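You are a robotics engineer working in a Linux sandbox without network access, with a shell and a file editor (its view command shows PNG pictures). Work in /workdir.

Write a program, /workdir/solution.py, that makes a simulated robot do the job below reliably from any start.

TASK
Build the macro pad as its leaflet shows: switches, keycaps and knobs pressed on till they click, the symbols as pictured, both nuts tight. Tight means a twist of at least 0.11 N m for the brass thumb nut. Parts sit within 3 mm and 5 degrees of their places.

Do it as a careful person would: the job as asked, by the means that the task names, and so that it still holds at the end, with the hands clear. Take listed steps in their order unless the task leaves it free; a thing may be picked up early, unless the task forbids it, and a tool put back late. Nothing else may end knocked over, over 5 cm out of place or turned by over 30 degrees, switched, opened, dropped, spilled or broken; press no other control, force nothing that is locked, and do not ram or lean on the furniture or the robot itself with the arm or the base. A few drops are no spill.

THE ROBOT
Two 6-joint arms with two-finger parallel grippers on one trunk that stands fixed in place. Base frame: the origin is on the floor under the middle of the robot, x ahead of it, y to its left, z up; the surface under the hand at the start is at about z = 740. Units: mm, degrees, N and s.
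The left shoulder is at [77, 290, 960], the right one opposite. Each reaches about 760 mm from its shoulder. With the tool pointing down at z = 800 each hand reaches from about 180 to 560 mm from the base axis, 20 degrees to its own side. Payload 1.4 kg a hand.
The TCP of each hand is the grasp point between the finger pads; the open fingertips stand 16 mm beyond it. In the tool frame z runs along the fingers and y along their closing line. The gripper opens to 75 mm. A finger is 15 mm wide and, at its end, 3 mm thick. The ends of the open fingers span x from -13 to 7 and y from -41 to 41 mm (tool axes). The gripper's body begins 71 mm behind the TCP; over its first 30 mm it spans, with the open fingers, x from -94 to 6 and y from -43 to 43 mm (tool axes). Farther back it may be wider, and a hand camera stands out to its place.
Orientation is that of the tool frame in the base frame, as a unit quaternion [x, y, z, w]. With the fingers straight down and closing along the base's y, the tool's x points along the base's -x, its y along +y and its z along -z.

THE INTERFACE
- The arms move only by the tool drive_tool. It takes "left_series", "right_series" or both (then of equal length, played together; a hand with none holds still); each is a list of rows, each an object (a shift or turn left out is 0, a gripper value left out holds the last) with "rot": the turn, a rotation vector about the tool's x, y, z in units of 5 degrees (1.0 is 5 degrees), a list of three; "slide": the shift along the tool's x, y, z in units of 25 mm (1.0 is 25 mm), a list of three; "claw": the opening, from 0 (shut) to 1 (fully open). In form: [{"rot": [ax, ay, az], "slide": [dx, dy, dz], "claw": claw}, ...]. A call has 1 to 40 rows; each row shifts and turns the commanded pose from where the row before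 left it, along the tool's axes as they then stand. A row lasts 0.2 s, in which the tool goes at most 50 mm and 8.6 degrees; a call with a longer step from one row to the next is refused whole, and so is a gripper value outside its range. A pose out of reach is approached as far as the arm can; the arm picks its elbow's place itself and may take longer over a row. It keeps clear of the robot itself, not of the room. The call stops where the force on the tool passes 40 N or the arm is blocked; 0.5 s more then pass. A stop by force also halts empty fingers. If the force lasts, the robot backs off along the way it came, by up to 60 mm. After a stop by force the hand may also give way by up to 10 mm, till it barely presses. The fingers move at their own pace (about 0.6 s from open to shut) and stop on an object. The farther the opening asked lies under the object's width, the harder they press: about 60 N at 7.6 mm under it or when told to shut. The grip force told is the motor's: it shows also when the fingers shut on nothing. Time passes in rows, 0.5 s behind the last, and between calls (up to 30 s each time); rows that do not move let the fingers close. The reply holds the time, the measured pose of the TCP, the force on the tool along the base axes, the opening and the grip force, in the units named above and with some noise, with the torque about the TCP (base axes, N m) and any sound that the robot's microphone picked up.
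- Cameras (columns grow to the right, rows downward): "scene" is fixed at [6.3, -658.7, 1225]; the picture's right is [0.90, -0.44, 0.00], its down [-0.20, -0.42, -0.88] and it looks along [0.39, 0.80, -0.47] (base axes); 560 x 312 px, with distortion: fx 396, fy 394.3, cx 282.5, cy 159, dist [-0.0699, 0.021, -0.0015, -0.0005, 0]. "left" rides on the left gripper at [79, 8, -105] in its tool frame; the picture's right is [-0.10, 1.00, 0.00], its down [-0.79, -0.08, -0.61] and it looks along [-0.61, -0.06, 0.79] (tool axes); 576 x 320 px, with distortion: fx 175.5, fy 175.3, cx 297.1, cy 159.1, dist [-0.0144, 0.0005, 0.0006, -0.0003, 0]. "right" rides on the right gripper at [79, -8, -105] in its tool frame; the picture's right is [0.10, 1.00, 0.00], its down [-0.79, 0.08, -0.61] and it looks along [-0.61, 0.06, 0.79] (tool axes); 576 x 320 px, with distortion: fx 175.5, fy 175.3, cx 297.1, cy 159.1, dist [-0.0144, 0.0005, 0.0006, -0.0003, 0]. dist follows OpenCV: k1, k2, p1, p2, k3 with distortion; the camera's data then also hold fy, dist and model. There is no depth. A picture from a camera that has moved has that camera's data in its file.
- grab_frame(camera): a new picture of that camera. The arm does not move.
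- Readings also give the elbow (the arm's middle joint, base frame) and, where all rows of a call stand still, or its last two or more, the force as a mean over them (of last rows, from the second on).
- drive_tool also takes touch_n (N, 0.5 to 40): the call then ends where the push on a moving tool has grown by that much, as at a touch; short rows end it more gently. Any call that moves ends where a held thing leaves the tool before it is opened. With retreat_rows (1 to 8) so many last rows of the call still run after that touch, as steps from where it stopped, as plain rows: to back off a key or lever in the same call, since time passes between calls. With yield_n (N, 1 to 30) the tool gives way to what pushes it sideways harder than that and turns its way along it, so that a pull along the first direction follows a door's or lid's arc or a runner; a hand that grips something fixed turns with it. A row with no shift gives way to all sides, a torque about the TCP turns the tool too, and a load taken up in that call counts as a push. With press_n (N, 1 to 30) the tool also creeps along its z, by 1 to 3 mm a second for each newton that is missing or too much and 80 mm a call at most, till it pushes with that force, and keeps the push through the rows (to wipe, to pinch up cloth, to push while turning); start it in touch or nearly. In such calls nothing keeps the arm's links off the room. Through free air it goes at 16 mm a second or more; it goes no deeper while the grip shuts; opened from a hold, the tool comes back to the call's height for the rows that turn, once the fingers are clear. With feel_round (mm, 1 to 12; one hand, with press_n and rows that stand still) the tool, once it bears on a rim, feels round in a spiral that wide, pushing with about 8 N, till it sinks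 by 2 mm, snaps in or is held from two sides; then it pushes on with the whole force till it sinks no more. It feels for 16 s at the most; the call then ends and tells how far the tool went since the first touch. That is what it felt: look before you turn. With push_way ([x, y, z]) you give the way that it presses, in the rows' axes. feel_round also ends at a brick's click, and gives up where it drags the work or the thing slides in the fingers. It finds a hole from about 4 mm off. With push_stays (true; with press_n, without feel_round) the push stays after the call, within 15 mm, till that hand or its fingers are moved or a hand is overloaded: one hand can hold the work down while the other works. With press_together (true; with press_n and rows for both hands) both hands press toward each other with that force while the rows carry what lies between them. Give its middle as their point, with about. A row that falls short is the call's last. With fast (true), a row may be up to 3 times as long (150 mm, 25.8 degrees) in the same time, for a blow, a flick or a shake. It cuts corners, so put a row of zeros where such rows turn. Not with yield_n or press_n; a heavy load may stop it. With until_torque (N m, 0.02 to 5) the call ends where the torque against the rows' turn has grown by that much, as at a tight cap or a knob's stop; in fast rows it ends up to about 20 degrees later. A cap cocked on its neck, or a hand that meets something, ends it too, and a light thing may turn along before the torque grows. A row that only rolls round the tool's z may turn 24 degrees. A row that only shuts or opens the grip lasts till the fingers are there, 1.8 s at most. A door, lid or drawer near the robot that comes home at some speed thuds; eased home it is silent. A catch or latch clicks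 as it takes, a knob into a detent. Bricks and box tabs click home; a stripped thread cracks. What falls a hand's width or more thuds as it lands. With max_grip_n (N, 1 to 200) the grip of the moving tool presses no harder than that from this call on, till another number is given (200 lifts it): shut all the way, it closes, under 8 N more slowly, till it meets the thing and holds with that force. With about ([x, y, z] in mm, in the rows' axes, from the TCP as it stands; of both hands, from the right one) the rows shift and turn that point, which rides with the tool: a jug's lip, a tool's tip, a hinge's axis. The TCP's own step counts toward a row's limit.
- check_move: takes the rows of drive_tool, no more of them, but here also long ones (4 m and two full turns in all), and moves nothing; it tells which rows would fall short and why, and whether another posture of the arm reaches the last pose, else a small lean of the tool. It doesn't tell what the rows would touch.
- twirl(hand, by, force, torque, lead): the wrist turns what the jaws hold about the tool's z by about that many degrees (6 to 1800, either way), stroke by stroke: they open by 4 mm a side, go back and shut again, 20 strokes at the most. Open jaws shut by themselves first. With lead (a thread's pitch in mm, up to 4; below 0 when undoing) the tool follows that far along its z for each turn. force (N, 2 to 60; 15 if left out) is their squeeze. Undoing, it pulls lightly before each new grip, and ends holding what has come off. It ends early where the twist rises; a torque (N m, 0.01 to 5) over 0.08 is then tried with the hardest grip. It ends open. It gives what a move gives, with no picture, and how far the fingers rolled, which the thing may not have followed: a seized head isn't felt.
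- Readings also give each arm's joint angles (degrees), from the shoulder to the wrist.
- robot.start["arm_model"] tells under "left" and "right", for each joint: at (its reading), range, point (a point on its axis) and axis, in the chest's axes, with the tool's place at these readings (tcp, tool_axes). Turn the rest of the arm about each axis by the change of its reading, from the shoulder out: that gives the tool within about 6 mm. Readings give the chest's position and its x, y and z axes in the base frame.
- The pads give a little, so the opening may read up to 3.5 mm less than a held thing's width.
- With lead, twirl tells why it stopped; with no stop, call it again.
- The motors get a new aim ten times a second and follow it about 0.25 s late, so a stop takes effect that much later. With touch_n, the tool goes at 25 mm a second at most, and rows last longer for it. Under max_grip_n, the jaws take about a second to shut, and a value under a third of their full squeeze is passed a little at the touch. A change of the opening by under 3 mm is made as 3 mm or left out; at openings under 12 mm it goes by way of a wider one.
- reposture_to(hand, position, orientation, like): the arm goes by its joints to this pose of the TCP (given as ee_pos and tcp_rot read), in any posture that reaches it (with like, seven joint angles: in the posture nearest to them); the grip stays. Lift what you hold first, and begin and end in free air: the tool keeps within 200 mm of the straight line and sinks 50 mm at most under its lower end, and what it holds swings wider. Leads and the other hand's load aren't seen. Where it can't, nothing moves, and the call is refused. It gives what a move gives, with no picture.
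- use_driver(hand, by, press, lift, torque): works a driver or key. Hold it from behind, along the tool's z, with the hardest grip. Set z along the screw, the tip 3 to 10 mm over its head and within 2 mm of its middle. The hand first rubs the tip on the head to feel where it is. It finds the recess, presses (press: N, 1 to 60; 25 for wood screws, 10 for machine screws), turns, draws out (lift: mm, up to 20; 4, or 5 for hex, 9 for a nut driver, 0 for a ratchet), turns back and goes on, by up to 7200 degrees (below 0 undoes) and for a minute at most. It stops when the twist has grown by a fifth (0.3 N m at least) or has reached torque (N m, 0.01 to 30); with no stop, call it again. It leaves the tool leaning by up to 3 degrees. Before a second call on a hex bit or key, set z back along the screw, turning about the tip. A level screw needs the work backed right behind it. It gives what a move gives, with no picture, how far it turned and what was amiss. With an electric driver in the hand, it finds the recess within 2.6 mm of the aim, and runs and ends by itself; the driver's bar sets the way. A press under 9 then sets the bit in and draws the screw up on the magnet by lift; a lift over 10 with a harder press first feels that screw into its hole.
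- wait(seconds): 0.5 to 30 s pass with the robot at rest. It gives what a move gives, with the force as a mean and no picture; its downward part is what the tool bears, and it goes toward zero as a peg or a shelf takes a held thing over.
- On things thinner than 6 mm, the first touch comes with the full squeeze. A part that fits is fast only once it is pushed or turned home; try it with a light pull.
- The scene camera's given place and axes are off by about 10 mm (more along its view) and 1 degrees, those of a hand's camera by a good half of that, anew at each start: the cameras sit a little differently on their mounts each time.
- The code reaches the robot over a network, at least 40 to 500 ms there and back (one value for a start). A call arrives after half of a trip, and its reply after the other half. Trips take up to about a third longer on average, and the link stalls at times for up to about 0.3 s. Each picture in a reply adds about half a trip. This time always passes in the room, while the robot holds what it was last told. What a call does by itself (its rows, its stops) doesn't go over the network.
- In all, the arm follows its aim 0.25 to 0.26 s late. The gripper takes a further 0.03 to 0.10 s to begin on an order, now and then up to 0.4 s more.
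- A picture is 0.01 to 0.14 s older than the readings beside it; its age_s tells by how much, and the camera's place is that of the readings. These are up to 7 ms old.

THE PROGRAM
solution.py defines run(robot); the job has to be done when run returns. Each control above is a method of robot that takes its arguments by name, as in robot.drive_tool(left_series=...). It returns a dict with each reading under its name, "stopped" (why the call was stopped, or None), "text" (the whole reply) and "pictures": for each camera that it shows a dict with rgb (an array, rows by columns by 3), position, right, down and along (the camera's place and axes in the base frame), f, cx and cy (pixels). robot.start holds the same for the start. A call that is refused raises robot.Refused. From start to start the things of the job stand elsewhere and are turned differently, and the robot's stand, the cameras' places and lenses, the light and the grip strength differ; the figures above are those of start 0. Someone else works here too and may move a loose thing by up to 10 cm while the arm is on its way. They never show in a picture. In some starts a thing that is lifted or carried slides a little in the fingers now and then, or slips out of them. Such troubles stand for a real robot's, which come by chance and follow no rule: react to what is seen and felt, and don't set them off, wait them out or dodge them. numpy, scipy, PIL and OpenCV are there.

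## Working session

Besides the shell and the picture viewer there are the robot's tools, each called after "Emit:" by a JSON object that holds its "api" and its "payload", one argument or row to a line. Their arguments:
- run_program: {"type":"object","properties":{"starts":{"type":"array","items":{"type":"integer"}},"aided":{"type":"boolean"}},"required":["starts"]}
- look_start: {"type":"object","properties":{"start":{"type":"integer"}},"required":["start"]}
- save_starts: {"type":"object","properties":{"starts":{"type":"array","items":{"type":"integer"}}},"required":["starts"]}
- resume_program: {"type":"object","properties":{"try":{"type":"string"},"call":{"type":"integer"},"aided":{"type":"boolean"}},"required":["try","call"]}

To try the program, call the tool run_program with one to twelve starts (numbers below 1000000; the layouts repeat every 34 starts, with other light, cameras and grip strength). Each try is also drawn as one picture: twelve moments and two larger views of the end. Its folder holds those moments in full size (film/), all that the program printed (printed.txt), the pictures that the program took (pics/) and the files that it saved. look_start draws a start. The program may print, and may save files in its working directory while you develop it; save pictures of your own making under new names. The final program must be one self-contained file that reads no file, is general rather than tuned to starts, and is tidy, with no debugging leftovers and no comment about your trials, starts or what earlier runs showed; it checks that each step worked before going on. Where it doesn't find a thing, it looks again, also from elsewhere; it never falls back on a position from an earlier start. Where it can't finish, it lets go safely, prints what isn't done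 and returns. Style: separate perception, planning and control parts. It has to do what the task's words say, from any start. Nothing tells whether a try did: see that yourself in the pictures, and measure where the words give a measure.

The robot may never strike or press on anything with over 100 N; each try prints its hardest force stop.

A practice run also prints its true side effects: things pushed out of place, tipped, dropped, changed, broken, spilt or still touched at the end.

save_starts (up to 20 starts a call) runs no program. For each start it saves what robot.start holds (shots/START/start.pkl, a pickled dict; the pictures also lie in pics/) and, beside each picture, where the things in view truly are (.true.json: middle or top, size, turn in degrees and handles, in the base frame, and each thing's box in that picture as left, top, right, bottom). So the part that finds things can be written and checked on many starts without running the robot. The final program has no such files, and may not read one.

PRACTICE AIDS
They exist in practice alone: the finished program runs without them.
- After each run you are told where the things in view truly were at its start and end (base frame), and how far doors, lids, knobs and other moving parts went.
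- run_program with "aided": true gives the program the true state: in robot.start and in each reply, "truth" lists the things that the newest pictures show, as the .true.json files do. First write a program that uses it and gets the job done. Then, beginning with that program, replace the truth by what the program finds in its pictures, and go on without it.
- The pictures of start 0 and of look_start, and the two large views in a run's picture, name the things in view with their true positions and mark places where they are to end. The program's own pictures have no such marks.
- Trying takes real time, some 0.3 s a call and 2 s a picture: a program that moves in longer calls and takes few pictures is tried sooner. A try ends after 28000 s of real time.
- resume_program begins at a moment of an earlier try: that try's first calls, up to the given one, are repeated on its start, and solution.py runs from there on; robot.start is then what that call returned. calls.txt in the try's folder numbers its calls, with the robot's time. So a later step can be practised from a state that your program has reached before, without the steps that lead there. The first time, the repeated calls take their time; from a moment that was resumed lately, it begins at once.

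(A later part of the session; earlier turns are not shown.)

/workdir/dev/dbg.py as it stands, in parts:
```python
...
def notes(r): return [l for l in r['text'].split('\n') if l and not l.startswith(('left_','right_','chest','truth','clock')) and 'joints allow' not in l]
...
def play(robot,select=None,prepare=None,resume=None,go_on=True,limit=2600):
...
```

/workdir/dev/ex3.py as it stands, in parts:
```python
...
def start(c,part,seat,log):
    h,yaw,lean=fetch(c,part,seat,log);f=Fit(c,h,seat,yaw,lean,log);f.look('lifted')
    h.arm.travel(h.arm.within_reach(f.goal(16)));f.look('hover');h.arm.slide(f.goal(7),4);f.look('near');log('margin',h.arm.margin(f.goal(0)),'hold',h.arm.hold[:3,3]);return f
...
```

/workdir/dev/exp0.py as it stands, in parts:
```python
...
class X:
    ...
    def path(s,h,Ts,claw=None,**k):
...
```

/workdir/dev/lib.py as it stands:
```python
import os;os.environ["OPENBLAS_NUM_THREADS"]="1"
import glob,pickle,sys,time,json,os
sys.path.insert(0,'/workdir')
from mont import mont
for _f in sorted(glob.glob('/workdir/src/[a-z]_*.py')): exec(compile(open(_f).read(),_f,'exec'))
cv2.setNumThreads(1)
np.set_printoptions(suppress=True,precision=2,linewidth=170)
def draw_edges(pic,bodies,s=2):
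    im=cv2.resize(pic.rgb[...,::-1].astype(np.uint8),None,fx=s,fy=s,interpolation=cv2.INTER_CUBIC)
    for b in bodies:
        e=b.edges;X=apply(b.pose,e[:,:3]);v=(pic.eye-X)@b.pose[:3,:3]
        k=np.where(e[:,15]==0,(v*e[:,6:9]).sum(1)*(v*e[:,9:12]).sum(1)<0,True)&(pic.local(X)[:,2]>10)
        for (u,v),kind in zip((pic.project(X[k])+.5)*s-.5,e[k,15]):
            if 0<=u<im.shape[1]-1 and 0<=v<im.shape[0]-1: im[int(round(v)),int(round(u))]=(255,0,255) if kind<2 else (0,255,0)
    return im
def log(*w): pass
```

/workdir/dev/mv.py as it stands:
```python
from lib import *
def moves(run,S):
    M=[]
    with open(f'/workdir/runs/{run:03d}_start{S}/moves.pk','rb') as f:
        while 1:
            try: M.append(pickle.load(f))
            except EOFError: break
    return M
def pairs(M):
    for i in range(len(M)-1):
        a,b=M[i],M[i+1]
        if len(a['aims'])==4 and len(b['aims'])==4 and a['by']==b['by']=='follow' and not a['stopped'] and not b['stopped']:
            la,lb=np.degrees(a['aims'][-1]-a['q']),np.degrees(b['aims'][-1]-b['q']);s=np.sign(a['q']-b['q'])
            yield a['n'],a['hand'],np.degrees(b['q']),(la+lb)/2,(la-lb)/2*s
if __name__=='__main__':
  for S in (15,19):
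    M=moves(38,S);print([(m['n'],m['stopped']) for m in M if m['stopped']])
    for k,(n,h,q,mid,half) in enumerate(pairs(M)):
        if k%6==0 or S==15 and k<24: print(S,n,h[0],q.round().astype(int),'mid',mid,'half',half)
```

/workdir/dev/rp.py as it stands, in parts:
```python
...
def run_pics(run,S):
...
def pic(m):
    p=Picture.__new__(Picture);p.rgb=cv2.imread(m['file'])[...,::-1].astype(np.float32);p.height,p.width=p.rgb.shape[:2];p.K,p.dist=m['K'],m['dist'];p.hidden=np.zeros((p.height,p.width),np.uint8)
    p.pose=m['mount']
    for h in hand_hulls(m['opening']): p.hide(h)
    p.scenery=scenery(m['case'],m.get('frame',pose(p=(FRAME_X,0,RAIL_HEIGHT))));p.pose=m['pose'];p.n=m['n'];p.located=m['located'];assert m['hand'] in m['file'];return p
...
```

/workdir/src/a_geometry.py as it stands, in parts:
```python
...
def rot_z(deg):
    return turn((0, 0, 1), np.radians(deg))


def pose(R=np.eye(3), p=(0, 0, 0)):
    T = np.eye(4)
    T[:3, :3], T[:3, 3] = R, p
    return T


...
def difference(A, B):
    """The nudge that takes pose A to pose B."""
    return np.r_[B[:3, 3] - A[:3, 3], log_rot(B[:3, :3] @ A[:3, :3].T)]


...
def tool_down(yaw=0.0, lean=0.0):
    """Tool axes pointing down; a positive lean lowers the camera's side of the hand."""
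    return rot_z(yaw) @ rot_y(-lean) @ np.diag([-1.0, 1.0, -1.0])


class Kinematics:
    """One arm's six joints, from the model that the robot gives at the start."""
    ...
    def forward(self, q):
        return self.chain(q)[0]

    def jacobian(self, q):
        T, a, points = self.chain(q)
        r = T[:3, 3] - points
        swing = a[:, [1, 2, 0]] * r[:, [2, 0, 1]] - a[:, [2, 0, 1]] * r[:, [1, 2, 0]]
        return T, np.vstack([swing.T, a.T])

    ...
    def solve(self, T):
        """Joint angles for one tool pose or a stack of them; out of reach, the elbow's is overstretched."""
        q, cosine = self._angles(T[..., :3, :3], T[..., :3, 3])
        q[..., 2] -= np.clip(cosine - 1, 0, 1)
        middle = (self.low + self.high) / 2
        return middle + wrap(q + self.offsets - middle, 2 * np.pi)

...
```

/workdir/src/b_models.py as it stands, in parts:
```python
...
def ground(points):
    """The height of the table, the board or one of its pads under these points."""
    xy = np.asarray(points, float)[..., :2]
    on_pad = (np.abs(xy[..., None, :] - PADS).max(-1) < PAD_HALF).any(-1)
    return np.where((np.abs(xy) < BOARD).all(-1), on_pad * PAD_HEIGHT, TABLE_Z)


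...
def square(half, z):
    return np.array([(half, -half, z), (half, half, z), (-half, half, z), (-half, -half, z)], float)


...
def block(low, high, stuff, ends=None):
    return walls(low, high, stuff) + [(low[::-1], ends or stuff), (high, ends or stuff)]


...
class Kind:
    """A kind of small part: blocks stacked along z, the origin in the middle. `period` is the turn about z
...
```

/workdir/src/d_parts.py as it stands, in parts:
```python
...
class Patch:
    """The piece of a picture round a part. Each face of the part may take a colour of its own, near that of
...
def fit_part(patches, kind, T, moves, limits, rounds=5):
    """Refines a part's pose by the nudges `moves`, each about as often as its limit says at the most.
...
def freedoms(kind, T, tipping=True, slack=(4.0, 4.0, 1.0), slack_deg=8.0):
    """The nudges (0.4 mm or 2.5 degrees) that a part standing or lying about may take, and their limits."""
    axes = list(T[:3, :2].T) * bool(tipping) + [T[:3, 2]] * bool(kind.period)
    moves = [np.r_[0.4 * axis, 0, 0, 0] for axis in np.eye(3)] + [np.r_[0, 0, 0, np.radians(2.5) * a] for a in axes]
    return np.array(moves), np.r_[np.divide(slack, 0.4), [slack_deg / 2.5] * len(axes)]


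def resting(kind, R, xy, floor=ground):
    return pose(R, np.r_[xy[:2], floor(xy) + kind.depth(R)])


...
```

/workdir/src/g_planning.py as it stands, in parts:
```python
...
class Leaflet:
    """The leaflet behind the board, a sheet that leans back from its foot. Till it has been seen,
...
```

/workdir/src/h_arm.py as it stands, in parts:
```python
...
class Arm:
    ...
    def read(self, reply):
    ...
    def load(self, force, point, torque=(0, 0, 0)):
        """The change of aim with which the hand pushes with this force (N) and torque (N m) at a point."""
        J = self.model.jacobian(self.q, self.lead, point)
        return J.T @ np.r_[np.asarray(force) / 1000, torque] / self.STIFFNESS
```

```bash
cd /workdir/dev; cat > mv2.py <<'E'
from mv import *
for S in (15,19):
    st=pickle.load(open(f'/workdir/shots/{S}/start.pkl','rb'));M=moves(38,S)
    for hand in HANDS:
        K=Kinematics(st,hand);X=[];Y=[]
        for i in range(len(M)-1):
            a,b=M[i],M[i+1]
            if a['hand']==hand and len(a['aims'])==4 and len(b['aims'])==4 and a['by']==b['by']=='follow':
                for m,s in ((a,np.sign(a['q']-b['q'])),(b,np.sign(b['q']-a['q']))):
                    T,J=K.jacobian(m['q']);X.append((m['n'],m['q'],s,m['aims'][-1]-m['q'],J,T))
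        L=np.array([x[3] for x in X]);s=np.array([x[2] for x in X]);q=np.array([x[1] for x in X])
        reach=np.array([np.linalg.norm(x[5][:2,3]-K.points[0,:2]) for x in X])/400-1
        res=np.zeros_like(L)
        for j in range(6):
            A=np.c_[s[:,j],s[:,j]*reach,np.ones(len(s)),reach];c=np.linalg.lstsq(A,L[:,j],rcond=None)[0];res[:,j]=L[:,j]-A@c
            print(S,hand,j,np.degrees(c),'res',np.degrees(res[:,j].std()).round(2),'pair corr',np.corrcoef(res[::2,j],res[1::2,j])[0,1].round(2))
        print(np.corrcoef(res.T))
        C=np.array([x[4]@r for x,r in zip(X,res)]);C[:,3:]=np.degrees(C[:,3:]);print('cart sd',C.std(0),'pair corr',[np.corrcoef(C[::2,j],C[1::2,j])[0,1].round(2) for j in range(6)],'next',[np.corrcoef(C[1:-1:2,j],C[2::2,j])[0,1].round(2) for j in range(6)])
E
python mv2.py
```

```text
15 left 0 [ 0.26 -0.01 -0.02 -0.03] res 0.11 pair corr -0.09
15 left 1 [ 0.77  0.58 -0.16 -0.19] res 0.23 pair corr -0.28
15 left 2 [ 0.29 -0.21 -0.02  0.18] res 0.36 pair corr -0.29
15 left 3 [ 0.31 -0.42 -0.09 -0.28] res 0.28 pair corr -0.3
15 left 4 [ 0.43 -0.03  0.   -0.07] res 0.14 pair corr 0.22
15 left 5 [ 0.39  0.12 -0.04 -0.02] res 0.14 pair corr -0.38
[[ 1.    0.1   0.02  0.01  0.56  0.57]
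 [ 0.1   1.   -0.75  0.52 -0.01 -0.18]
 [ 0.02 -0.75  1.   -0.74  0.01  0.24]
 [ 0.01  0.52 -0.74  1.   -0.07 -0.21]
 [ 0.56 -0.01  0.01 -0.07  1.    0.38]
 [ 0.57 -0.18  0.24 -0.21  0.38  1.  ]]
cart sd [0.95 0.71 0.94 0.17 0.21 0.11] pair corr [np.float64(-0.3), np.float64(-0.0), np.float64(-0.27), np.float64(-0.07), np.float64(-0.34), np.float64(-0.05)] next [np.float64(0.25), np.float64(0.38), np.float64(-0.26), np.float64(-0.19), np.float64(-0.04), np.float64(0.18)]
15 right 0 [ 0.3  -0.04  0.02 -0.08] res 0.11 pair corr -0.06
15 right 1 [ 0.77  0.73 -0.12  0.  ] res 0.2 pair corr 0.31
15 right 2 [ 0.44 -0.11 -0.12 -0.02] res 0.31 pair corr 0.12
15 right 3 [ 0.44 -0.32 -0.01 -0.04] res 0.23 pair corr -0.0
15 right 4 [ 0.5  -0.02  0.03  0.02] res 0.15 pair corr -0.14
15 right 5 [ 0.46  0.09  0.01 -0.1 ] res 0.15 pair corr -0.04
[[ 1.   -0.18  0.11 -0.09  0.58  0.57]
 [-0.18  1.   -0.77  0.47 -0.07 -0.19]
 [ 0.11 -0.77  1.   -0.77  0.06  0.16]
 [-0.09  0.47 -0.77  1.    0.02 -0.07]
 [ 0.58 -0.07  0.06  0.02  1.    0.24]
 [ 0.57 -0.19  0.16 -0.07  0.24  1.  ]]
cart sd [0.8  0.71 0.85 0.15 0.14 0.12] pair corr [np.float64(0.11), np.float64(-0.33), np.float64(-0.26), np.float64(-0.05), np.float64(-0.5), np.float64(-0.16)] next [np.float64(-0.19), np.float64(0.11), np.float64(0.02), np.float64(-0.19), np.float64(-0.03), np.float64(0.16)]
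19 left 0 [ 0.33 -0.09 -0.01  0.05] res 0.11 pair corr 0.48
19 left 1 [ 0.8   0.87 -0.16 -0.42] res 0.33 pair corr 0.07
19 left 2 [ 0.45 -0.39 -0.05  0.65] res 0.57 pair corr 0.25
19 left 3 [ 0.3   0.34 -0.04 -0.13] res 0.35 pair corr -0.09
19 left 4 [ 0.41 -0.08  0.04  0.01] res 0.13 pair corr -0.09
19 left 5 [ 0.48 -0.2  -0.05  0.19] res 0.16 pair corr 0.3
[[ 1.    0.03 -0.09  0.11  0.52  0.54]
 [ 0.03  1.   -0.84  0.57 -0.14  0.02]
 [-0.09 -0.84  1.   -0.81  0.1  -0.15]
 [ 0.11  0.57 -0.81  1.   -0.02  0.17]
 [ 0.52 -0.14  0.1  -0.02  1.    0.24]
 [ 0.54  0.02 -0.15  0.17  0.24  1.  ]]
cart sd [1.06 0.98 1.5  0.18 0.18 0.14] pair corr [np.float64(0.01), np.float64(0.44), np.float64(-0.54), np.float64(-0.18), np.float64(-0.0), np.float64(-0.29)] next [np.float64(0.36), np.float64(-0.03), np.float64(-0.18), np.float64(0.25), np.float64(0.22), np.float64(-0.09)]
19 right 0 [ 0.23 -0.09  0.02 -0.18] res 0.11 pair corr 0.14
19 right 1 [ 0.76  0.73 -0.09 -0.05] res 0.23 pair corr 0.16
19 right 2 [ 0.44 -0.29 -0.08 -0.09] res 0.45 pair corr 0.18
19 right 3 [ 0.44 -0.05 -0.06  0.06] res 0.31 pair corr -0.32
19 right 4 [ 0.55 -0.04  0.   -0.11] res 0.14 pair corr 0.12
19 right 5 [ 0.34  0.31  0.01 -0.15] res 0.15 pair corr 0.34
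[[ 1.    0.03  0.01 -0.    0.28  0.6 ]
 [ 0.03  1.   -0.69  0.44 -0.24 -0.01]
 [ 0.01 -0.69  1.   -0.74  0.26  0.01]
 [-0.    0.44 -0.74  1.   -0.16  0.03]
 [ 0.28 -0.24  0.26 -0.16  1.    0.02]
 [ 0.6  -0.01  0.01  0.03  0.02  1.  ]]
cart sd [1.3  0.91 1.47 0.15 0.23 0.11] pair corr [np.float64(0.34), np.float64(-0.04), np.float64(0.35), np.float64(0.12), np.float64(0.03), np.float64(0.03)] next [np.float64(0.24), np.float64(0.3), np.float64(-0.01), np.float64(0.54), np.float64(0.02), np.float64(0.14)]
```

```bash
cd /workdir; cat > solution.py <<'E'
import numpy as np,pickle
def run(robot):
    out={}
    def go(tag,rows):
        r=robot.drive_tool(left_series=rows);out.setdefault(tag,[]).append(r['left_ee_pos']+r['left_tcp_rot']+r['left_joint angles']+[r['clock']]);return r
    def row(s=(0,0,0),r=(0,0,0)): return dict(slide=list(map(float,s)),rot=list(map(float,r)))
    go('x',[row((-0.4,0,0.8))]*5)
    s=np.array([0.2,0.2,0.2])
    for i in range(14):
        go('a+',[row(s)]*4);r=go('a-',[row(-s)]*4)
    print(r['text'])
    for i in range(14):
        go('b',[row(s)]*4+[row(-s)]*4)
    for i in range(14):
        go('c',[row(s)]*4+[row(-s)]*4+[row()]*6)
    for i in range(14):
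        go('d',[row(s)]*4+[row(-s)]*3+[row(-s/8)]*8)
    for i in range(14): go('z',[row()])
    go('x',[row((0,.2,0))]*2)
    for i in range(30): go('ramp',[row((0,.012,0))])
    pickle.dump(out,open('o.pk','wb'))
E
```

```text
(no output)
```

Emit:
{"api": "run_program", "payload": {
  "starts": [15],
  "aided": true
}}

```text
start 15: the program ran to its end; ended at 214 s after 116 calls; force stops 0; side effects: none; picture: runs/039_start15/film.png
truly, at the start (base frame, mm): wooden top frame middle [315.0, 80.0, 765.0], turned -90.0 degrees; key switch middle [320.0, 399.0, 748.0], turned 142.0 degrees; key switch middle [404.0, 344.0, 760.0], turned 123.0 degrees; key switch middle [530.0, 238.0, 748.0], turned -75.0 degrees; key switch middle [491.0, 66.0, 760.0], turned 129.0 degrees; key switch middle [367.0, 113.0, 760.0], turned 142.0 degrees; brass thumb nut middle [349.0, 439.0, 747.0], turned -158.0 degrees; brass thumb nut middle [356.0, 397.0, 747.0], turned -143.0 degrees; white keycap middle [546.0, 113.0, 746.0], turned 25.0 degrees; green keycap middle [535.0, -32.0, 746.0], turned 80.0 degrees; red keycap middle [270.0, -171.0, 758.0], turned -40.0 degrees; blue keycap middle [624.0, -170.0, 746.0], turned -89.0 degrees; yellow keycap middle [492.0, -132.0, 758.0], turned -117.0 degrees; encoder knob middle [236.0, -94.0, 748.0], turned -166.0 degrees; encoder knob middle [389.0, -162.0, 760.0], turned -45.0 degrees; macro pad board middle [375.0, 80.0, 751.0], turned -90.0 degrees
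truly, at the end (base frame, mm): wooden top frame middle [315.0, 80.0, 765.0], turned -90.0 degrees; key switch middle [320.0, 399.0, 748.0], turned 142.0 degrees; key switch middle [404.0, 344.0, 760.0], turned 123.0 degrees; key switch middle [530.0, 238.0, 748.0], turned -75.0 degrees; key switch middle [491.0, 66.0, 760.0], turned 129.0 degrees; key switch middle [367.0, 113.0, 760.0], turned 142.0 degrees; brass thumb nut middle [349.0, 439.0, 747.0], turned -158.0 degrees; brass thumb nut middle [356.0, 397.0, 747.0], turned -143.0 degrees; white keycap middle [546.0, 113.0, 746.0], turned 25.0 degrees; green keycap middle [535.0, -32.0, 746.0], turned 80.0 degrees; red keycap middle [270.0, -171.0, 758.0], turned -40.0 degrees; blue keycap middle [624.0, -170.0, 746.0], turned -89.0 degrees; yellow keycap middle [492.0, -132.0, 758.0], turned -117.0 degrees; encoder knob middle [236.0, -94.0, 748.0], turned -166.0 degrees; encoder knob middle [389.0, -162.0, 760.0], turned -45.0 degrees; macro pad board middle [375.0, 80.0, 751.0], turned -90.0 degrees
clock: 42.9
left_ee_pos: [333.3, 265.7, 917.7]
left_tcp_rot: [0.002, 1.0, -0.006, -0.005]
left_contact_force: [-3.7, 0.5, -2.0]
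left_wrist_torque: [-0.03, -0.05, -0.04]
left_opening: 75.0
left_grip_force: 0.1
left_joint angles: [5.8, 12.4, 0.0, 105.2, 62.9, 89.2, 5.5]
left_elbow: [136.0, 292.0, 1218.1]
right_ee_pos: [294.9, -408.6, 970.7]
right_tcp_rot: [0.001, 1.0, -0.005, -0.006]
right_contact_force: [1.1, -0.5, -0.5]
right_wrist_torque: [-0.02, -0.02, -0.01]
right_opening: 75.0
right_grip_force: 0.1
right_joint angles: [-20.8, 6.3, 0.0, 100.1, 74.0, 90.8, -20.8]
right_elbow: [106.2, -316.9, 1221.9]
left joints allow a turn about the tool's z of: [130.0, -110.0]
chest position: [0.2, 0.0, 960.1]
chest axes: [[1.0, 0.0, 0.0], [0.0, 1.0, 0.0], [0.0, 0.0, 1.0]]
```

```bash
cd /workdir; python - <<'E'
import pickle,numpy as np
np.set_printoptions(suppress=True,precision=2,linewidth=200)
o=pickle.load(open('runs/039_start15/o.pk','rb'))
for k,v in o.items():
    v=np.array(v)
    if k=='x': continue
    print(k,'sd',v[:,:3].std(0),v[:,7:14].std(0))
    for j in range(3): print('   ',(v[:,j]-v[0,j]).round(1))
E
```

```text
a+ sd [0.32 0.47 0.59] [0.1  0.08 0.   0.14 0.17 0.   0.08]
    [0.  0.8 0.7 0.4 1.  0.  0.2 0.5 0.6 1.  0.7 0.5 0.2 0.8]
    [0.  1.2 1.3 1.4 1.2 1.1 2.1 1.8 1.5 1.3 1.3 1.3 0.8 1.7]
    [ 0.  -0.6  0.6 -0.3 -1.1 -0.6  0.5 -0.4  0.1  0.7 -0.2 -1.1 -0.2 -1.1]
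a- sd [0.55 0.62 0.39] [0.1  0.11 0.   0.14 0.06 0.   0.13]
    [ 0.   0.6  0.9  0.6 -0.7  0.9  0.   0.1  0.6  1.6  0.9 -0.2  0.5  0.5]
    [ 0.   0.  -0.9 -1.  -0.9 -0.7 -1.1  0.1  0.5 -0.6 -0.6 -0.2  1.2 -0.5]
    [ 0.  -0.3  0.1 -0.2 -0.2  0.2  0.3 -0.9  0.4  0.  -0.1  0.1  0.9  0. ]
b sd [0.55 0.53 0.42] [0.09 0.12 0.   0.15 0.09 0.   0.1 ]
    [ 0.  -0.5  0.2  0.1  0.3  0.2  0.3 -0.6 -1.2  1.2  0.5  0.1  0.5  0. ]
    [0.  1.1 1.8 1.5 1.7 1.9 2.1 1.5 1.7 1.2 1.4 1.1 1.4 2.3]
    [0.  1.3 1.4 0.7 1.5 0.6 1.  0.1 0.9 0.8 1.  0.5 1.  1. ]
c sd [0.53 0.47 0.48] [0.07 0.12 0.   0.15 0.1  0.   0.09]
    [ 0.   0.5 -0.1 -0.6 -1.1  0.4  0.1  0.2  0.5  0.1  0.1 -0.5  0.8  0.9]
    [ 0.   0.3 -0.2  0.9  1.1  0.1  0.2  0.6  0.4  0.4 -0.2  0.8  0.4  1.5]
    [ 0.   0.4  1.8  0.7  1.2  0.9  0.5  1.3  0.9  0.4  0.9 -0.1  0.8  0.6]
d sd [0.9  0.87 1.01] [0.14 0.19 0.   0.42 0.25 0.   0.14]
    [ 0.   0.  -1.1 -1.3 -1.  -1.4 -1.5 -2.  -1.6 -2.3 -2.8 -2.1 -2.9 -2.8]
    [0.  0.2 0.6 1.3 0.6 0.8 1.5 1.  2.6 2.3 2.1 2.1 2.8 1.9]
    [ 0.  -0.1 -0.6 -0.3 -0.3 -1.2 -0.9 -1.5 -2.1 -1.6 -3.1 -2.2 -2.2 -3. ]
z sd [0.16 0.11 0.12] [0.04 0.04 0.   0.05 0.   0.   0.  ]
    [0.  0.1 0.1 0.2 0.2 0.2 0.3 0.3 0.4 0.4 0.4 0.5 0.5 0.5]
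    [ 0.   0.  -0.1 -0.1 -0.1 -0.2 -0.2 -0.2 -0.2 -0.3 -0.3 -0.3 -0.4 -0.1]
    [0.  0.1 0.1 0.1 0.1 0.1 0.2 0.2 0.2 0.2 0.2 0.3 0.3 0.5]
ramp sd [0.15 2.54 0.1 ] [0.46 0.05 0.   0.   0.05 0.   0.47]
    [ 0.   0.1  0.1  0.2  0.2  0.2  0.2  0.2  0.2  0.2  0.1  0.2  0.2 -0.1  0.   0.   0.   0.3  0.3  0.4  0.4  0.4  0.4  0.4  0.4  0.2  0.2  0.2  0.3  0.5]
    [0.  0.7 0.7 1.4 1.4 1.4 1.4 1.5 2.5 2.5 4.  4.  4.  4.4 4.4 4.4 4.4 5.2 5.2 6.6 6.6 6.6 6.7 6.7 6.7 7.8 7.7 7.8 7.8 8.6]
    [ 0.   0.   0.1 -0.1 -0.2 -0.2 -0.2 -0.2 -0.3 -0.2 -0.3 -0.3 -0.3 -0.3 -0.2 -0.2 -0.2  0.   0.  -0.1 -0.1 -0.1 -0.1 -0.1 -0.1 -0.2 -0.1 -0.1 -0.1 -0.2]
```

```bash
cd /workdir; cat > solution.py <<'E'
import sys;sys.path.insert(0,'/workdir/dev')
from dbg import *
def run(robot):
    arm=Arm(robot,'left',Leaflet());K=arm.kinematics;rng=np.random.default_rng(0);rec=[]
    def measure(tag):
        q=arm.q.copy();L=[]
        for i in range(5):
            s=rng.choice([-1,1],6)*np.radians([1.5,2.5,2.5,2.5,2.5,2.5])
            for way in (1,-1):
                arm.play([q+way*s*k for k in (-1,-1,-.5,0,.3,.5)]);L.append(K.jacobian(arm.q)[1]@arm.lead);rec.append((arm.q,arm.lead,arm.force,arm.torque))
        arm.play([q]);m=np.mean(L,0);print(tag,'believed-true',m[:3],np.degrees(m[3:]))
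    home=K.solve(pose(tool_down(0,15),(400,250,880)))
    arm.play([home]);measure('start')
    for k in range(3):
        T=K.forward(arm.q)
        r=arm.play([K.solve(T@pose(rot_z(a*(-1)**k),(a/3*(k==1),0,a/3*(k==2)))) for a in range(5,60,5)],until_torque=0.02);print(r,arm.force,arm.torque)
        measure('after stop')
        T=K.forward(home);reply=robot.reposture_to(hand='left',position=T[:3,3].tolist(),orientation=Rotation.from_matrix(T[:3,:3]).as_quat().tolist(),like=np.degrees(np.insert(arm.q,2,0)).tolist())
        arm.read(reply);arm.command,arm.aim=T,home;print(notes(reply),reply['clock'],difference(T,K.forward(arm.q)))
        measure('after reposture')
    pickle.dump(rec,open('rec.pk','wb'))
E
```

```text
(no output)
```

Emit:
{"api": "run_program", "payload": {
  "starts": [15],
  "aided": true
}}

```text
start 15: the program ran to its end; ended at 158 s after 84 calls; force stops 0; side effects: none; picture: runs/040_start15/film.png
truly, at the start (base frame, mm): wooden top frame middle [315.0, 80.0, 765.0], turned -90.0 degrees; key switch middle [320.0, 399.0, 748.0], turned 142.0 degrees; key switch middle [404.0, 344.0, 760.0], turned 123.0 degrees; key switch middle [530.0, 238.0, 748.0], turned -75.0 degrees; key switch middle [491.0, 66.0, 760.0], turned 129.0 degrees; key switch middle [367.0, 113.0, 760.0], turned 142.0 degrees; brass thumb nut middle [349.0, 439.0, 747.0], turned -158.0 degrees; brass thumb nut middle [356.0, 397.0, 747.0], turned -143.0 degrees; white keycap middle [546.0, 113.0, 746.0], turned 25.0 degrees; green keycap middle [535.0, -32.0, 746.0], turned 80.0 degrees; red keycap middle [270.0, -171.0, 758.0], turned -40.0 degrees; blue keycap middle [624.0, -170.0, 746.0], turned -89.0 degrees; yellow keycap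 middle [492.0, -132.0, 758.0], turned -117.0 degrees; encoder knob middle [236.0, -94.0, 748.0], turned -166.0 degrees; encoder knob middle [389.0, -162.0, 760.0], turned -45.0 degrees; macro pad board middle [375.0, 80.0, 751.0], turned -90.0 degrees
truly, at the end (base frame, mm): wooden top frame middle [315.0, 80.0, 765.0], turned -90.0 degrees; key switch middle [320.0, 399.0, 748.0], turned 142.0 degrees; key switch middle [404.0, 344.0, 760.0], turned 123.0 degrees; key switch middle [530.0, 238.0, 748.0], turned -75.0 degrees; key switch middle [491.0, 66.0, 760.0], turned 129.0 degrees; key switch middle [367.0, 113.0, 760.0], turned 142.0 degrees; brass thumb nut middle [349.0, 439.0, 747.0], turned -158.0 degrees; brass thumb nut middle [356.0, 397.0, 747.0], turned -143.0 degrees; white keycap middle [546.0, 113.0, 746.0], turned 25.0 degrees; green keycap middle [535.0, -32.0, 746.0], turned 80.0 degrees; red keycap middle [270.0, -171.0, 758.0], turned -40.0 degrees; blue keycap middle [624.0, -170.0, 746.0], turned -89.0 degrees; yellow keycap middle [492.0, -132.0, 758.0], turned -117.0 degrees; encoder knob middle [236.0, -94.0, 748.0], turned -166.0 degrees; encoder knob middle [389.0, -162.0, 760.0], turned -45.0 degrees; macro pad case middle [430.0, 80.0, 770.0], turned -90.0 degrees
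start believed-true [0.72 0.19 1.11] [ 0.03 -0.27  0.03]
None [ 1.7 -0.5  0.3] [-0.09  0.05  0.04]
after stop believed-true [ 0.79 -0.2   1.43] [-0.03 -0.34  0.04]
[] 47.6 [-2.38 -0.86  0.7   0.    0.   -0.01]
after reposture believed-true [ 0.58 -0.2   0.92] [ 0.01 -0.29  0.02]
None [2.8 0.2 0. ] [ 0.01 -0.01 -0.05]
after stop believed-true [ 0.42 -0.35  0.71] [-0.04 -0.24  0.03]
[] 93.3 [-1.29  0.35  1.28 -0.01 -0.01  0.01]
after reposture believed-true [0.34 0.03 0.94] [ 0.03 -0.17 -0.02]
None [-1.5  2.   0.6] [-0.05 -0.01  0.03]
after stop believed-true [ 0.71 -0.02  0.71] [-0.1  -0.28  0.04]
[] 138.1 [-2.52  0.56 -6.28  0.01  0.01 -0.01]
after reposture believed-true [ 0.61 -0.07  0.62] [-0.04 -0.26  0.05]
```

```bash
cd /workdir/dev; python hs2.py 36:22 36:29 36:4 36:15 36:0 36:19 2>&1 | cut -c1-170; cat hs.py
```

```text
15 1034 knob   r l-25 tilt0 | read move  0.5  0.6 | true-wanted  1.0  0.5 | pre err  0.3  0.3 | post err  0.6  0.3 y  0.1| pecks 6
 0 1191 knob   r l-12 tilt0 | read move -0.2 -0.9 | true-wanted  0.6 -0.9 | pre err -0.3  0.2 | post err -0.2  0.3 y  0.3| pecks 2
 0  176 switch l l 0 tilt3 | read move  0.0  0.6 | true-wanted -0.4 -0.4 | pre err -0.4  0.5 | post err -0.3  0.1 y  0.4| pecks 5
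 0  221 switch l l 0 tilt0 | read move -0.7  0.0 | true-wanted -0.6  0.8 | pre err -0.2 -0.9 | post err -0.6  0.0 y  0.5| pecks 3
 0  268 switch l l 0 tilt1 | read move  0.5  1.9 | true-wanted  1.7  1.0 | pre err -0.8  1.1 | post err -0.5  0.5 y  0.2| pecks 1
 0  314 switch l l 0 tilt4 | read move  1.0  2.3 | true-wanted  0.2 -1.2 | pre err -1.4  2.2 | post err -0.6  0.8 y  0.5| pecks 1
 0  631 nut    l l 0 tilt0 | read move -0.5 -0.7 | true-wanted -0.9 -0.4 | pre err  0.7 -0.2 | post err  0.2  0.4 y  0.3| pecks 1
 0  945 green  l l 0 tilt1 | read move  0.6  0.4 | true-wanted -0.8 -0.0 | pre err -0.0 -0.5 | post err -0.5  0.4 y  0.7| pecks 2
 0 1140 knob   r l 0 tilt1 | read move  1.5  2.3 | true-wanted -0.1  0.6 | pre err -0.1  0.6 | post err -0.1  0.7 y  0.4| pecks 4
 4  489 nut    l l 0 tilt0 | read move -0.5  0.0 | true-wanted  0.5  0.1 | pre err  0.1  0.7 | post err  0.1  0.4 y  0.2| pecks 1
 4  651 nut    r l 0 tilt1 | read move  0.9  0.7 | true-wanted -0.3  0.6 | pre err  0.5 -0.3 | post err  0.2  0.1 y  0.2| pecks 2
 4 1244 knob   r l 0 tilt0 | read move  1.2  0.1 | true-wanted  0.4  0.3 | pre err  0.2 -0.6 | post err -0.4  0.3 y  0.3| pecks 1
 4 1283 knob   r l 0 tilt1 | read move  0.3 -0.3 | true-wanted  0.7 -0.1 | pre err -0.2  0.0 | post err -0.2  0.1 y  0.4| pecks 1
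15  141 switch l l 0 tilt0 | read move  0.0  0.9 | true-wanted  0.7  1.6 | pre err -0.0 -0.2 | post err -0.1 -0.0 y  0.0| pecks 1
15  194 switch l l 0 tilt0 | read move  1.6  1.2 | true-wanted  1.0  1.4 | pre err -0.0 -0.7 | post err -0.3 -0.1 y  0.4| pecks 3
15  227 switch l l 0 tilt1 | read move -0.2  0.4 | true-wanted -0.4  1.3 | pre err  0.4 -0.7 | post err -0.2  0.4 y  0.0| pecks 3
15  277 switch l l 0 tilt0 | read move  1.1  0.3 | true-wanted  0.4  1.1 | pre err  0.3 -1.0 | post err -0.3  0.3 y  0.2| pecks 1
15  385 nut    l l 0 tilt0 | read move  0.1  0.7 | true-wanted -0.3  0.1 | pre err  0.2  0.5 | post err  0.2  0.3 y  0.3| pecks 1
15  666 red ke l l 0 tilt2 | read move -2.7  5.8 | true-wanted  2.0 -1.3 | pre err -4.9  6.9 | post err -1.1  0.6 y  0.2| pecks 1
15  749 green  l l 0 tilt7 | read move -0.8  2.9 | true-wanted -0.6 -2.4 | pre err -2.6  3.8 | post err -0.8  1.2 y  0.3| pecks 3
15  946 blue k l l 0 tilt4 | read move  1.0  4.9 | true-wanted  1.4 -1.8 | pre err -3.5  4.8 | post err -1.1  1.2 y  0.6| pecks 1
15  985 knob   r l 0 tilt1 | read move  0.2 -0.4 | true-wanted -0.6 -0.6 | pre err  0.5  0.0 | post err  0.4  0.3 y -0.1| pecks 1
22  179 switch l l 0 tilt3 | read move -1.0  0.2 | true-wanted -1.3  0.5 | pre err  0.1 -0.4 | post err -0.4  0.4 y  0.7| pecks 1
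22  209 switch l l 0 tilt0 | read move  0.3  0.5 | true-wanted -0.2  0.9 | pre err  0.2 -0.5 | post err -0.1  0.2 y -0.0| pecks 2
22  248 switch l l 0 tilt0 | read move -0.1  0.6 | true-wanted -0.9  0.6 | pre err  0.1 -0.4 | post err -0.2  0.2 y -0.2| pecks 6
22  297 switch l l 0 tilt1 | read move  1.1 -0.3 | true-wanted  0.1 -1.3 | pre err -0.3  0.2 | post err -0.4  0.4 y -0.0| pecks 3
22  430 nut    l l 0 tilt0 | read move -0.7  0.7 | true-wanted -1.0  0.1 | pre err  0.1  0.4 | post err -0.2  0.5 y  0.4| pecks 1
22  846 green  l l 0 tilt1 | read move -0.7  0.7 | true-wanted  0.7 -0.1 | pre err -1.0  1.1 | post err -0.3  0.3 y  0.1| pecks 1
22 1033 blue k l l 0 tilt4 | read move  1.0 -2.1 | true-wanted  1.4 -2.7 | pre err -0.1  0.7 | post err -0.5  1.2 y  0.5| pecks 3
22 1074 knob   r l 0 tilt0 | read move  0.0 -0.7 | true-wanted -0.7 -0.5 | pre err  0.5 -0.4 | post err  0.3  0.1 y  0.5| pecks 2
22 1105 knob   r l 0 tilt0 | read move  0.8  0.1 | true-wanted  0.2 -0.1 | pre err  0.3 -0.1 | post err  0.2  0.2 y  0.2| pecks 2
29  144 switch l l 0 tilt7 | read move  2.0 -0.1 | true-wanted  0.5 -2.0 | pre err -0.3  0.8 | post err -0.3  0.9 y  0.3| pecks 1
29  183 switch l l 0 tilt0 | read move -0.4  0.6 | true-wanted -0.3  0.7 | pre err -0.1 -0.2 | post err -0.2  0.3 y  0.2| pecks 1
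29  218 switch l l 0 tilt2 | read move  0.3 -0.8 | true-wanted  1.1  1.0 | pre err  0.5 -1.0 | post err -0.1  0.4 y  0.4| pecks 1
29  252 switch l l 0 tilt0 | read move  0.2  0.0 | true-wanted -0.2  0.7 | pre err  0.2 -0.8 | post err -0.4  0.3 y  0.1| pecks 1
29  370 nut    l l 0 tilt0 | read move  0.2 -0.1 | true-wanted -1.3  1.0 | pre err  1.5 -1.2 | post err  0.9 -0.1 y  0.1| pecks 3
29  894 yellow r l 0 tilt5 | read move -1.3  0.7 | true-wanted  0.4 -0.6 | pre err -1.7  1.4 | post err -1.6  1.5 y -0.1| pecks 1
29  946 blue k r l 0 tilt0 | read move  0.7 -3.8 | true-wanted  0.4 -2.3 | pre err  0.3 -1.5 | post err -0.7  0.6 y -0.3| pecks 1
29  977 knob   r l 0 tilt0 | read move  0.6 -1.2 | true-wanted -0.4 -0.3 | pre err  0.9 -1.0 | post err  0.3 -0.0 y  0.2| pecks 2
29 1012 knob   r l 0 tilt0 | read move  0.3  0.7 | true-wanted -0.4  0.5 | pre err  0.4 -0.0 | post err  0.2  0.3 y  0.4| pecks 6
 0 1044 yellow r l10 tilt8 | read move  0.9  0.5 | true-wanted  0.2 -1.6 | pre err -1.1  0.5 | post err -2.0  1.7 y -1.2| pecks 2
 0 1095 blue k r l10 tilt0 | read move  1.7  0.6 | true-wanted -0.3  0.7 | pre err  0.9 -1.0 | post err -0.4  0.7 y -0.9| pecks 1
 4  203 switch l l10 tilt0 | read move  0.8 -0.1 | true-wanted  0.2  0.8 | pre err  0.4 -1.0 | post err -0.3  0.0 y  0.5| pecks 1
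 4  233 switch l l10 tilt0 | read move -1.0 -0.3 | true-wanted -1.3  0.4 | pre err  0.3 -0.7 | post err -0.3  0.2 y  0.2| pecks 7
 4  288 switch l l10 tilt1 | read move -0.8 -0.0 | true-wanted -0.6  0.1 | pre err -0.3 -0.2 | post err -0.7  0.4 y  0.4| pecks 2
15  311 switch l l10 tilt2 | read move  0.2  2.0 | true-wanted -0.2 -0.4 | pre err -1.2  1.0 | post err -0.7  0.4 y  0.1| pecks 1
29  678 red ke r l10 tilt4 | read move -0.7  0.9 | true-wanted  1.3 -1.4 | pre err -2.2  2.2 | post err -1.3  1.3 y -0.2| pecks 1
 0  558 switch r l20 tilt1 | read move -1.5  0.8 | true-wanted -0.7  0.1 | pre err -1.0  0.6 | post err -0.6  0.3 y -0.4| pecks 3
 0  901 red ke r l20 tilt0 | read move -0.7  1.2 | true-wanted -1.3  0.7 | pre err  0.1 -0.1 | post err -0.6  0.5 y -0.8| pecks 1
 4  335 switch l l20 tilt3 | read move -0.8  0.9 | true-wanted -0.7  0.1 | pre err -0.8  0.1 | post err -0.9  0.3 y  0.1| pecks 2
 4  993 white  l l20 tilt1 | read move  3.9  3.2 | true-wanted  1.0 -0.6 | pre err -0.8 -0.5 | post err -0.8  0.6 y  0.4| pecks 2
 4 1033 yellow r l20 tilt1 | read move  0.0 -0.1 | true-wanted  0.5  0.2 | pre err -0.4 -0.2 | post err -1.3  0.5 y -0.3| pecks 3
15  495 nut    l l20 tilt0 | read move  0.1  0.7 | true-wanted -0.4  0.3 | pre err  0.4  0.2 | post err  0.3  0.3 y  0.1| pecks 2
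15  792 white  l l20 tilt1 | read move  1.2  3.0 | true-wanted -1.3  1.7 | pre err  0.7 -1.0 | post err  0.7  0.6 y  0.4| pecks 2
15  839 yellow r l20 tilt0 | read move -0.4 -0.6 | true-wanted -0.2 -0.2 | pre err -0.1 -0.1 | post err -1.5  0.7 y -0.4| pecks 1
19  385 switch l l20 tilt0 | read move  0.6  1.1 | true-wanted  1.0  1.0 | pre err -0.6 -0.1 | post err -0.8  0.1 y  0.2| pecks 9
19  435 switch r l20 tilt0 | read move  0.2  0.2 | true-wanted  0.8  0.5 | pre err -0.7 -0.3 | post err -1.2  0.0 y -0.2| pecks 6
22  337 switch l l20 tilt0 | read move  0.8  3.7 | true-wanted -0.5  0.8 | pre err -0.7  0.2 | post err -1.0  0.6 y -0.0| pecks 6
22  944 yellow r l20 tilt1 | read move -0.2  0.3 | true-wanted  0.2 -0.0 | pre err -0.5  0.1 | post err -1.3  0.6 y -0.6| pecks 2
29  307 switch r l20 tilt0 | read move  1.3  0.3 | true-wanted -2.6 -0.5 | pre err  2.1 -1.8 | post err -0.6  0.1 y -0.2| pecks 3
29  516 nut    r l20 tilt0 | read move  0.1 -1.5 | true-wanted  0.5 -1.7 | pre err -0.2  0.4 | post err  0.1  0.3 y  0.2| pecks 1
29  838 white  r l20 tilt1 | read move  1.1  0.2 | true-wanted -1.1  1.5 | pre err  1.8 -1.8 | post err -2.1  0.6 y -0.5| pecks 1
 0  767 nut    l l30 tilt0 | read move -1.2 -1.6 | true-wanted -1.1 -1.8 | pre err -0.1  0.2 | post err -0.1  0.3 y  0.4| pecks 1
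 0 1000 white  r l30 tilt1 | read move  1.6 -1.7 | true-wanted -0.9 -1.5 | pre err  2.0 -1.1 | post err -1.1  0.6 y -1.0| pecks 2
 4  392 switch r l30 tilt1 | read move -0.6  0.7 | true-wanted -2.4 -0.3 | pre err  0.9 -0.7 | post err -0.9  0.4 y -0.4| pecks 9
 4  775 red ke r l30 tilt6 | read move  1.5  0.3 | true-wanted  0.4 -1.7 | pre err -0.2 -0.7 | post err -3.1  1.0 y  0.1| pecks 28
 4  895 red ke l l30 tilt0 | read move -1.8 -0.9 | true-wanted  1.1 -0.7 | pre err -2.3  0.9 | post err -1.3  0.3 y  0.2| pecks 1
 4  936 green  r l30 tilt0 | read move  0.8  0.7 | true-wanted -0.0  0.7 | pre err  0.7 -0.2 | post err -0.9  0.7 y -0.3| pecks 1
 4 1200 blue k r l30 tilt0 | read move  0.5 -0.7 | true-wanted  0.7 -0.6 | pre err  0.0  0.3 | post err -1.3  0.8 y -0.5| pecks 3
19  495 switch r l30 tilt2 | read move  0.5  0.4 | true-wanted -0.2 -0.0 | pre err  0.0 -0.9 | post err -1.8  0.1 y -0.2| pecks 3
19  556 switch r l30 tilt6 | read move  1.4  2.3 | true-wanted  0.1 -1.8 | pre err -0.9  0.2 | post err -0.9  1.1 y -0.3| pecks 28
19  725 switch r l30 tilt2 | read move -0.7 -0.5 | true-wanted  0.1 -0.5 | pre err -0.8  0.1 | post err -0.7  0.7 y -0.1| pecks 2
22  566 nut    l l30 tilt0 | read move -1.1 -0.2 | true-wanted -0.9 -0.3 | pre err -0.1  0.3 | post err -0.3  0.4 y -0.1| pecks 1
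22  736 red ke r l30 tilt1 | read move -0.6  0.3 | true-wanted  1.2 -0.2 | pre err -1.9  0.5 | post err -2.0  0.4 y -0.0| pecks 5
29  787 green  r l30 tilt1 | read move  2.8  0.3 | true-wanted  1.4  0.8 | pre err  1.2 -0.8 | post err -2.1  0.7 y -0.3| pecks 1
 4 1079 blue k r l38 tilt2 | read move  0.0 -0.9 | true-wanted -0.3 -1.2 | pre err  0.2 -0.3 | post err -4.0  0.9 y  0.1| pecks 28
22  898 white  r l38 tilt1 | read move -0.5 -0.4 | true-wanted -1.1  0.3 | pre err  0.7 -0.2 | post err  0.7  0.6 y -0.6| pecks 1
# true hold vs believed hold in pictures where something is held
from rp import *
def origin(run,S): return np.array(list(map(float,open(f'/workdir/runs/{int(run):03d}_start{S}/log.txt').readline().split('[')[1].split(']')[0].split())))
def held_truth(m):
    tool=m['pose']@inverse(m['mount']);T=tool@m['hold']
    L=[t for t in m['truth'] if np.linalg.norm(t['p']-T[:3,3])<9]
    return tool,T,(min(L,key=lambda t:np.linalg.norm(t['p']-T[:3,3])) if L else None)
if __name__=='__main__':
    M=run_pics(sys.argv[1],sys.argv[2])
    for n,m in M.items():
        if int(sys.argv[3])<=n<=int(sys.argv[4]) and m['hold'] is not None:
            tool,T,t=held_truth(m)
            if t: print(n,t['name'],'z',round(T[2,3]),'tilt',t['tilt'],'hold',m['hold'][:3,3].round(1),'true-bel (tool)',((t['p']-T[:3,3])@tool[:3,:3]).round(1))
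```

```bash
cd /workdir/dev; cat > cal.py <<'E'
from rp import *
import re
def samples(runs,fam):
    out=[]
    for run,S in runs:
        M=run_pics(run,S);seen=set()
        for l in open(f'/workdir/runs/{run:03d}_start{S}/log.txt'):
            m=re.match(r'\d+ inspect \[.*?\] 3 (\d+) (.*?) \[(.*?)\]y(-?\d+)t0 \((.*?)\) <(\S+) .* t0>',l)
            if m and fam in m[2] and int(m[1])>300 and int(l.split()[0])<170:
                p=np.array(list(map(float,m[3].split())));k=(m[2],round(p[0]/9),round(p[1]/9))
                if k in seen or '!' in m[5]: continue
                seen.add(k);out.append((m[2],p,float(m[4]),[pic(M[int(x[1:])]) for x in m[5].split()]))
    return out
def cap(name,h=12,top=7.1,bot=9,foot=0):
    k=[k for k in KEYCAPS if k.name==name][0];sym=[k.points[s][:,:2] for s in k.spans[7:]];c=name.split()[0]
    faces=block(square(bot,foot),square(top,h),c)+[(square(2.4,-0.1)[::-1],'hole')]+[(np.c_[p,np.full(len(p),h+.1)],'ink' if c in('white','yellow') else 'paint') for p in sym]
    return Kind(name,'keycap',1,h,18,360,(0,),faces)
def sw(name,a=7,b=12.3,c=15.6,w0=6.6,w1=7.3,w2=5.65,s=3.4):
    return Kind("switch","switch",5,16.0,15.4,90,(0,),block(square(w0,0),square(w1,a),"black")+block(square(w1,a),square(w2,b),"milky")+[(square(s,b+.1),"stem")]+block(square(1.7,b+.1),square(1.7,c),"stem"))
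def score(D,make,**kw):
    g=[]
    for name,p,yaw,P in D:
        k=make(name,**kw);T=resting(k,rot_z(yaw),p);T[2,3]=ground(p)+k.height/2
        g.append(fit_part(P,k,T,*freedoms(k,T,False,(4,4,.01)),4)[0])
    return np.mean(g)
def job(fam):
    D=samples([(36,s) for s in (22,29,4,15,0,19)],fam);print(fam,len(D),np.mean([p[2]-ground(p) for _,p,_,_ in D]),flush=True)
    D=[(n,p,y,[Patch(v,p,19) for v in V]) for n,p,y,V in D]
    make,x=(cap,dict(h=12,top=7.1,bot=9,foot=0)) if fam=='keycap' else (sw,dict(a=7,b=12.3,c=15.6,w0=6.6,w1=7.3,w2=5.65,s=3.4))
    best=score(D,make,**x);print(fam,best)
    for step in (.5,.5,.25,.12):
        for k in x:
            for d in (step,-step):
                s=score(D,make,**dict(x,**{k:x[k]+d}))
                if s>best: best=s;x[k]+=d;break
        print(fam,round(best,1),{k:round(v,2) for k,v in x.items()},flush=True)
if __name__=='__main__':
    from multiprocessing import Pool
    Pool(2).map(job,['keycap','switch'])
E
time python cal.py
```

```text
keycap 25 6.62
switch 28 8.532142857142857
keycap 1999.3370066576329
keycap 2166.2 {'h': 12.5, 'top': 7.1, 'bot': 8.5, 'foot': 0}
keycap 2166.2 {'h': 12.5, 'top': 7.1, 'bot': 8.5, 'foot': 0}
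switch 2049.8872263568333
switch 2371.6 {'a': 7.5, 'b': 12.8, 'c': 15.1, 'w0': 6.1, 'w1': 7.3, 'w2': 5.65, 's': 3.4}
keycap 2253.3 {'h': 12.75, 'top': 6.85, 'bot': 8.75, 'foot': 0.25}
keycap 2261.0 {'h': 12.75, 'top': 6.85, 'bot': 8.87, 'foot': 0.37}
switch 2371.6 {'a': 7.5, 'b': 12.8, 'c': 15.1, 'w0': 6.1, 'w1': 7.3, 'w2': 5.65, 's': 3.4}
switch 2381.2 {'a': 7.75, 'b': 12.8, 'c': 15.1, 'w0': 6.1, 'w1': 7.3, 'w2': 5.65, 's': 3.4}
switch 2403.8 {'a': 7.63, 'b': 12.68, 'c': 14.98, 'w0': 5.98, 'w1': 7.18, 'w2': 5.53, 's': 3.4}
real	3m33.453s
user	4m54.625s
sys	0m2.847s
```

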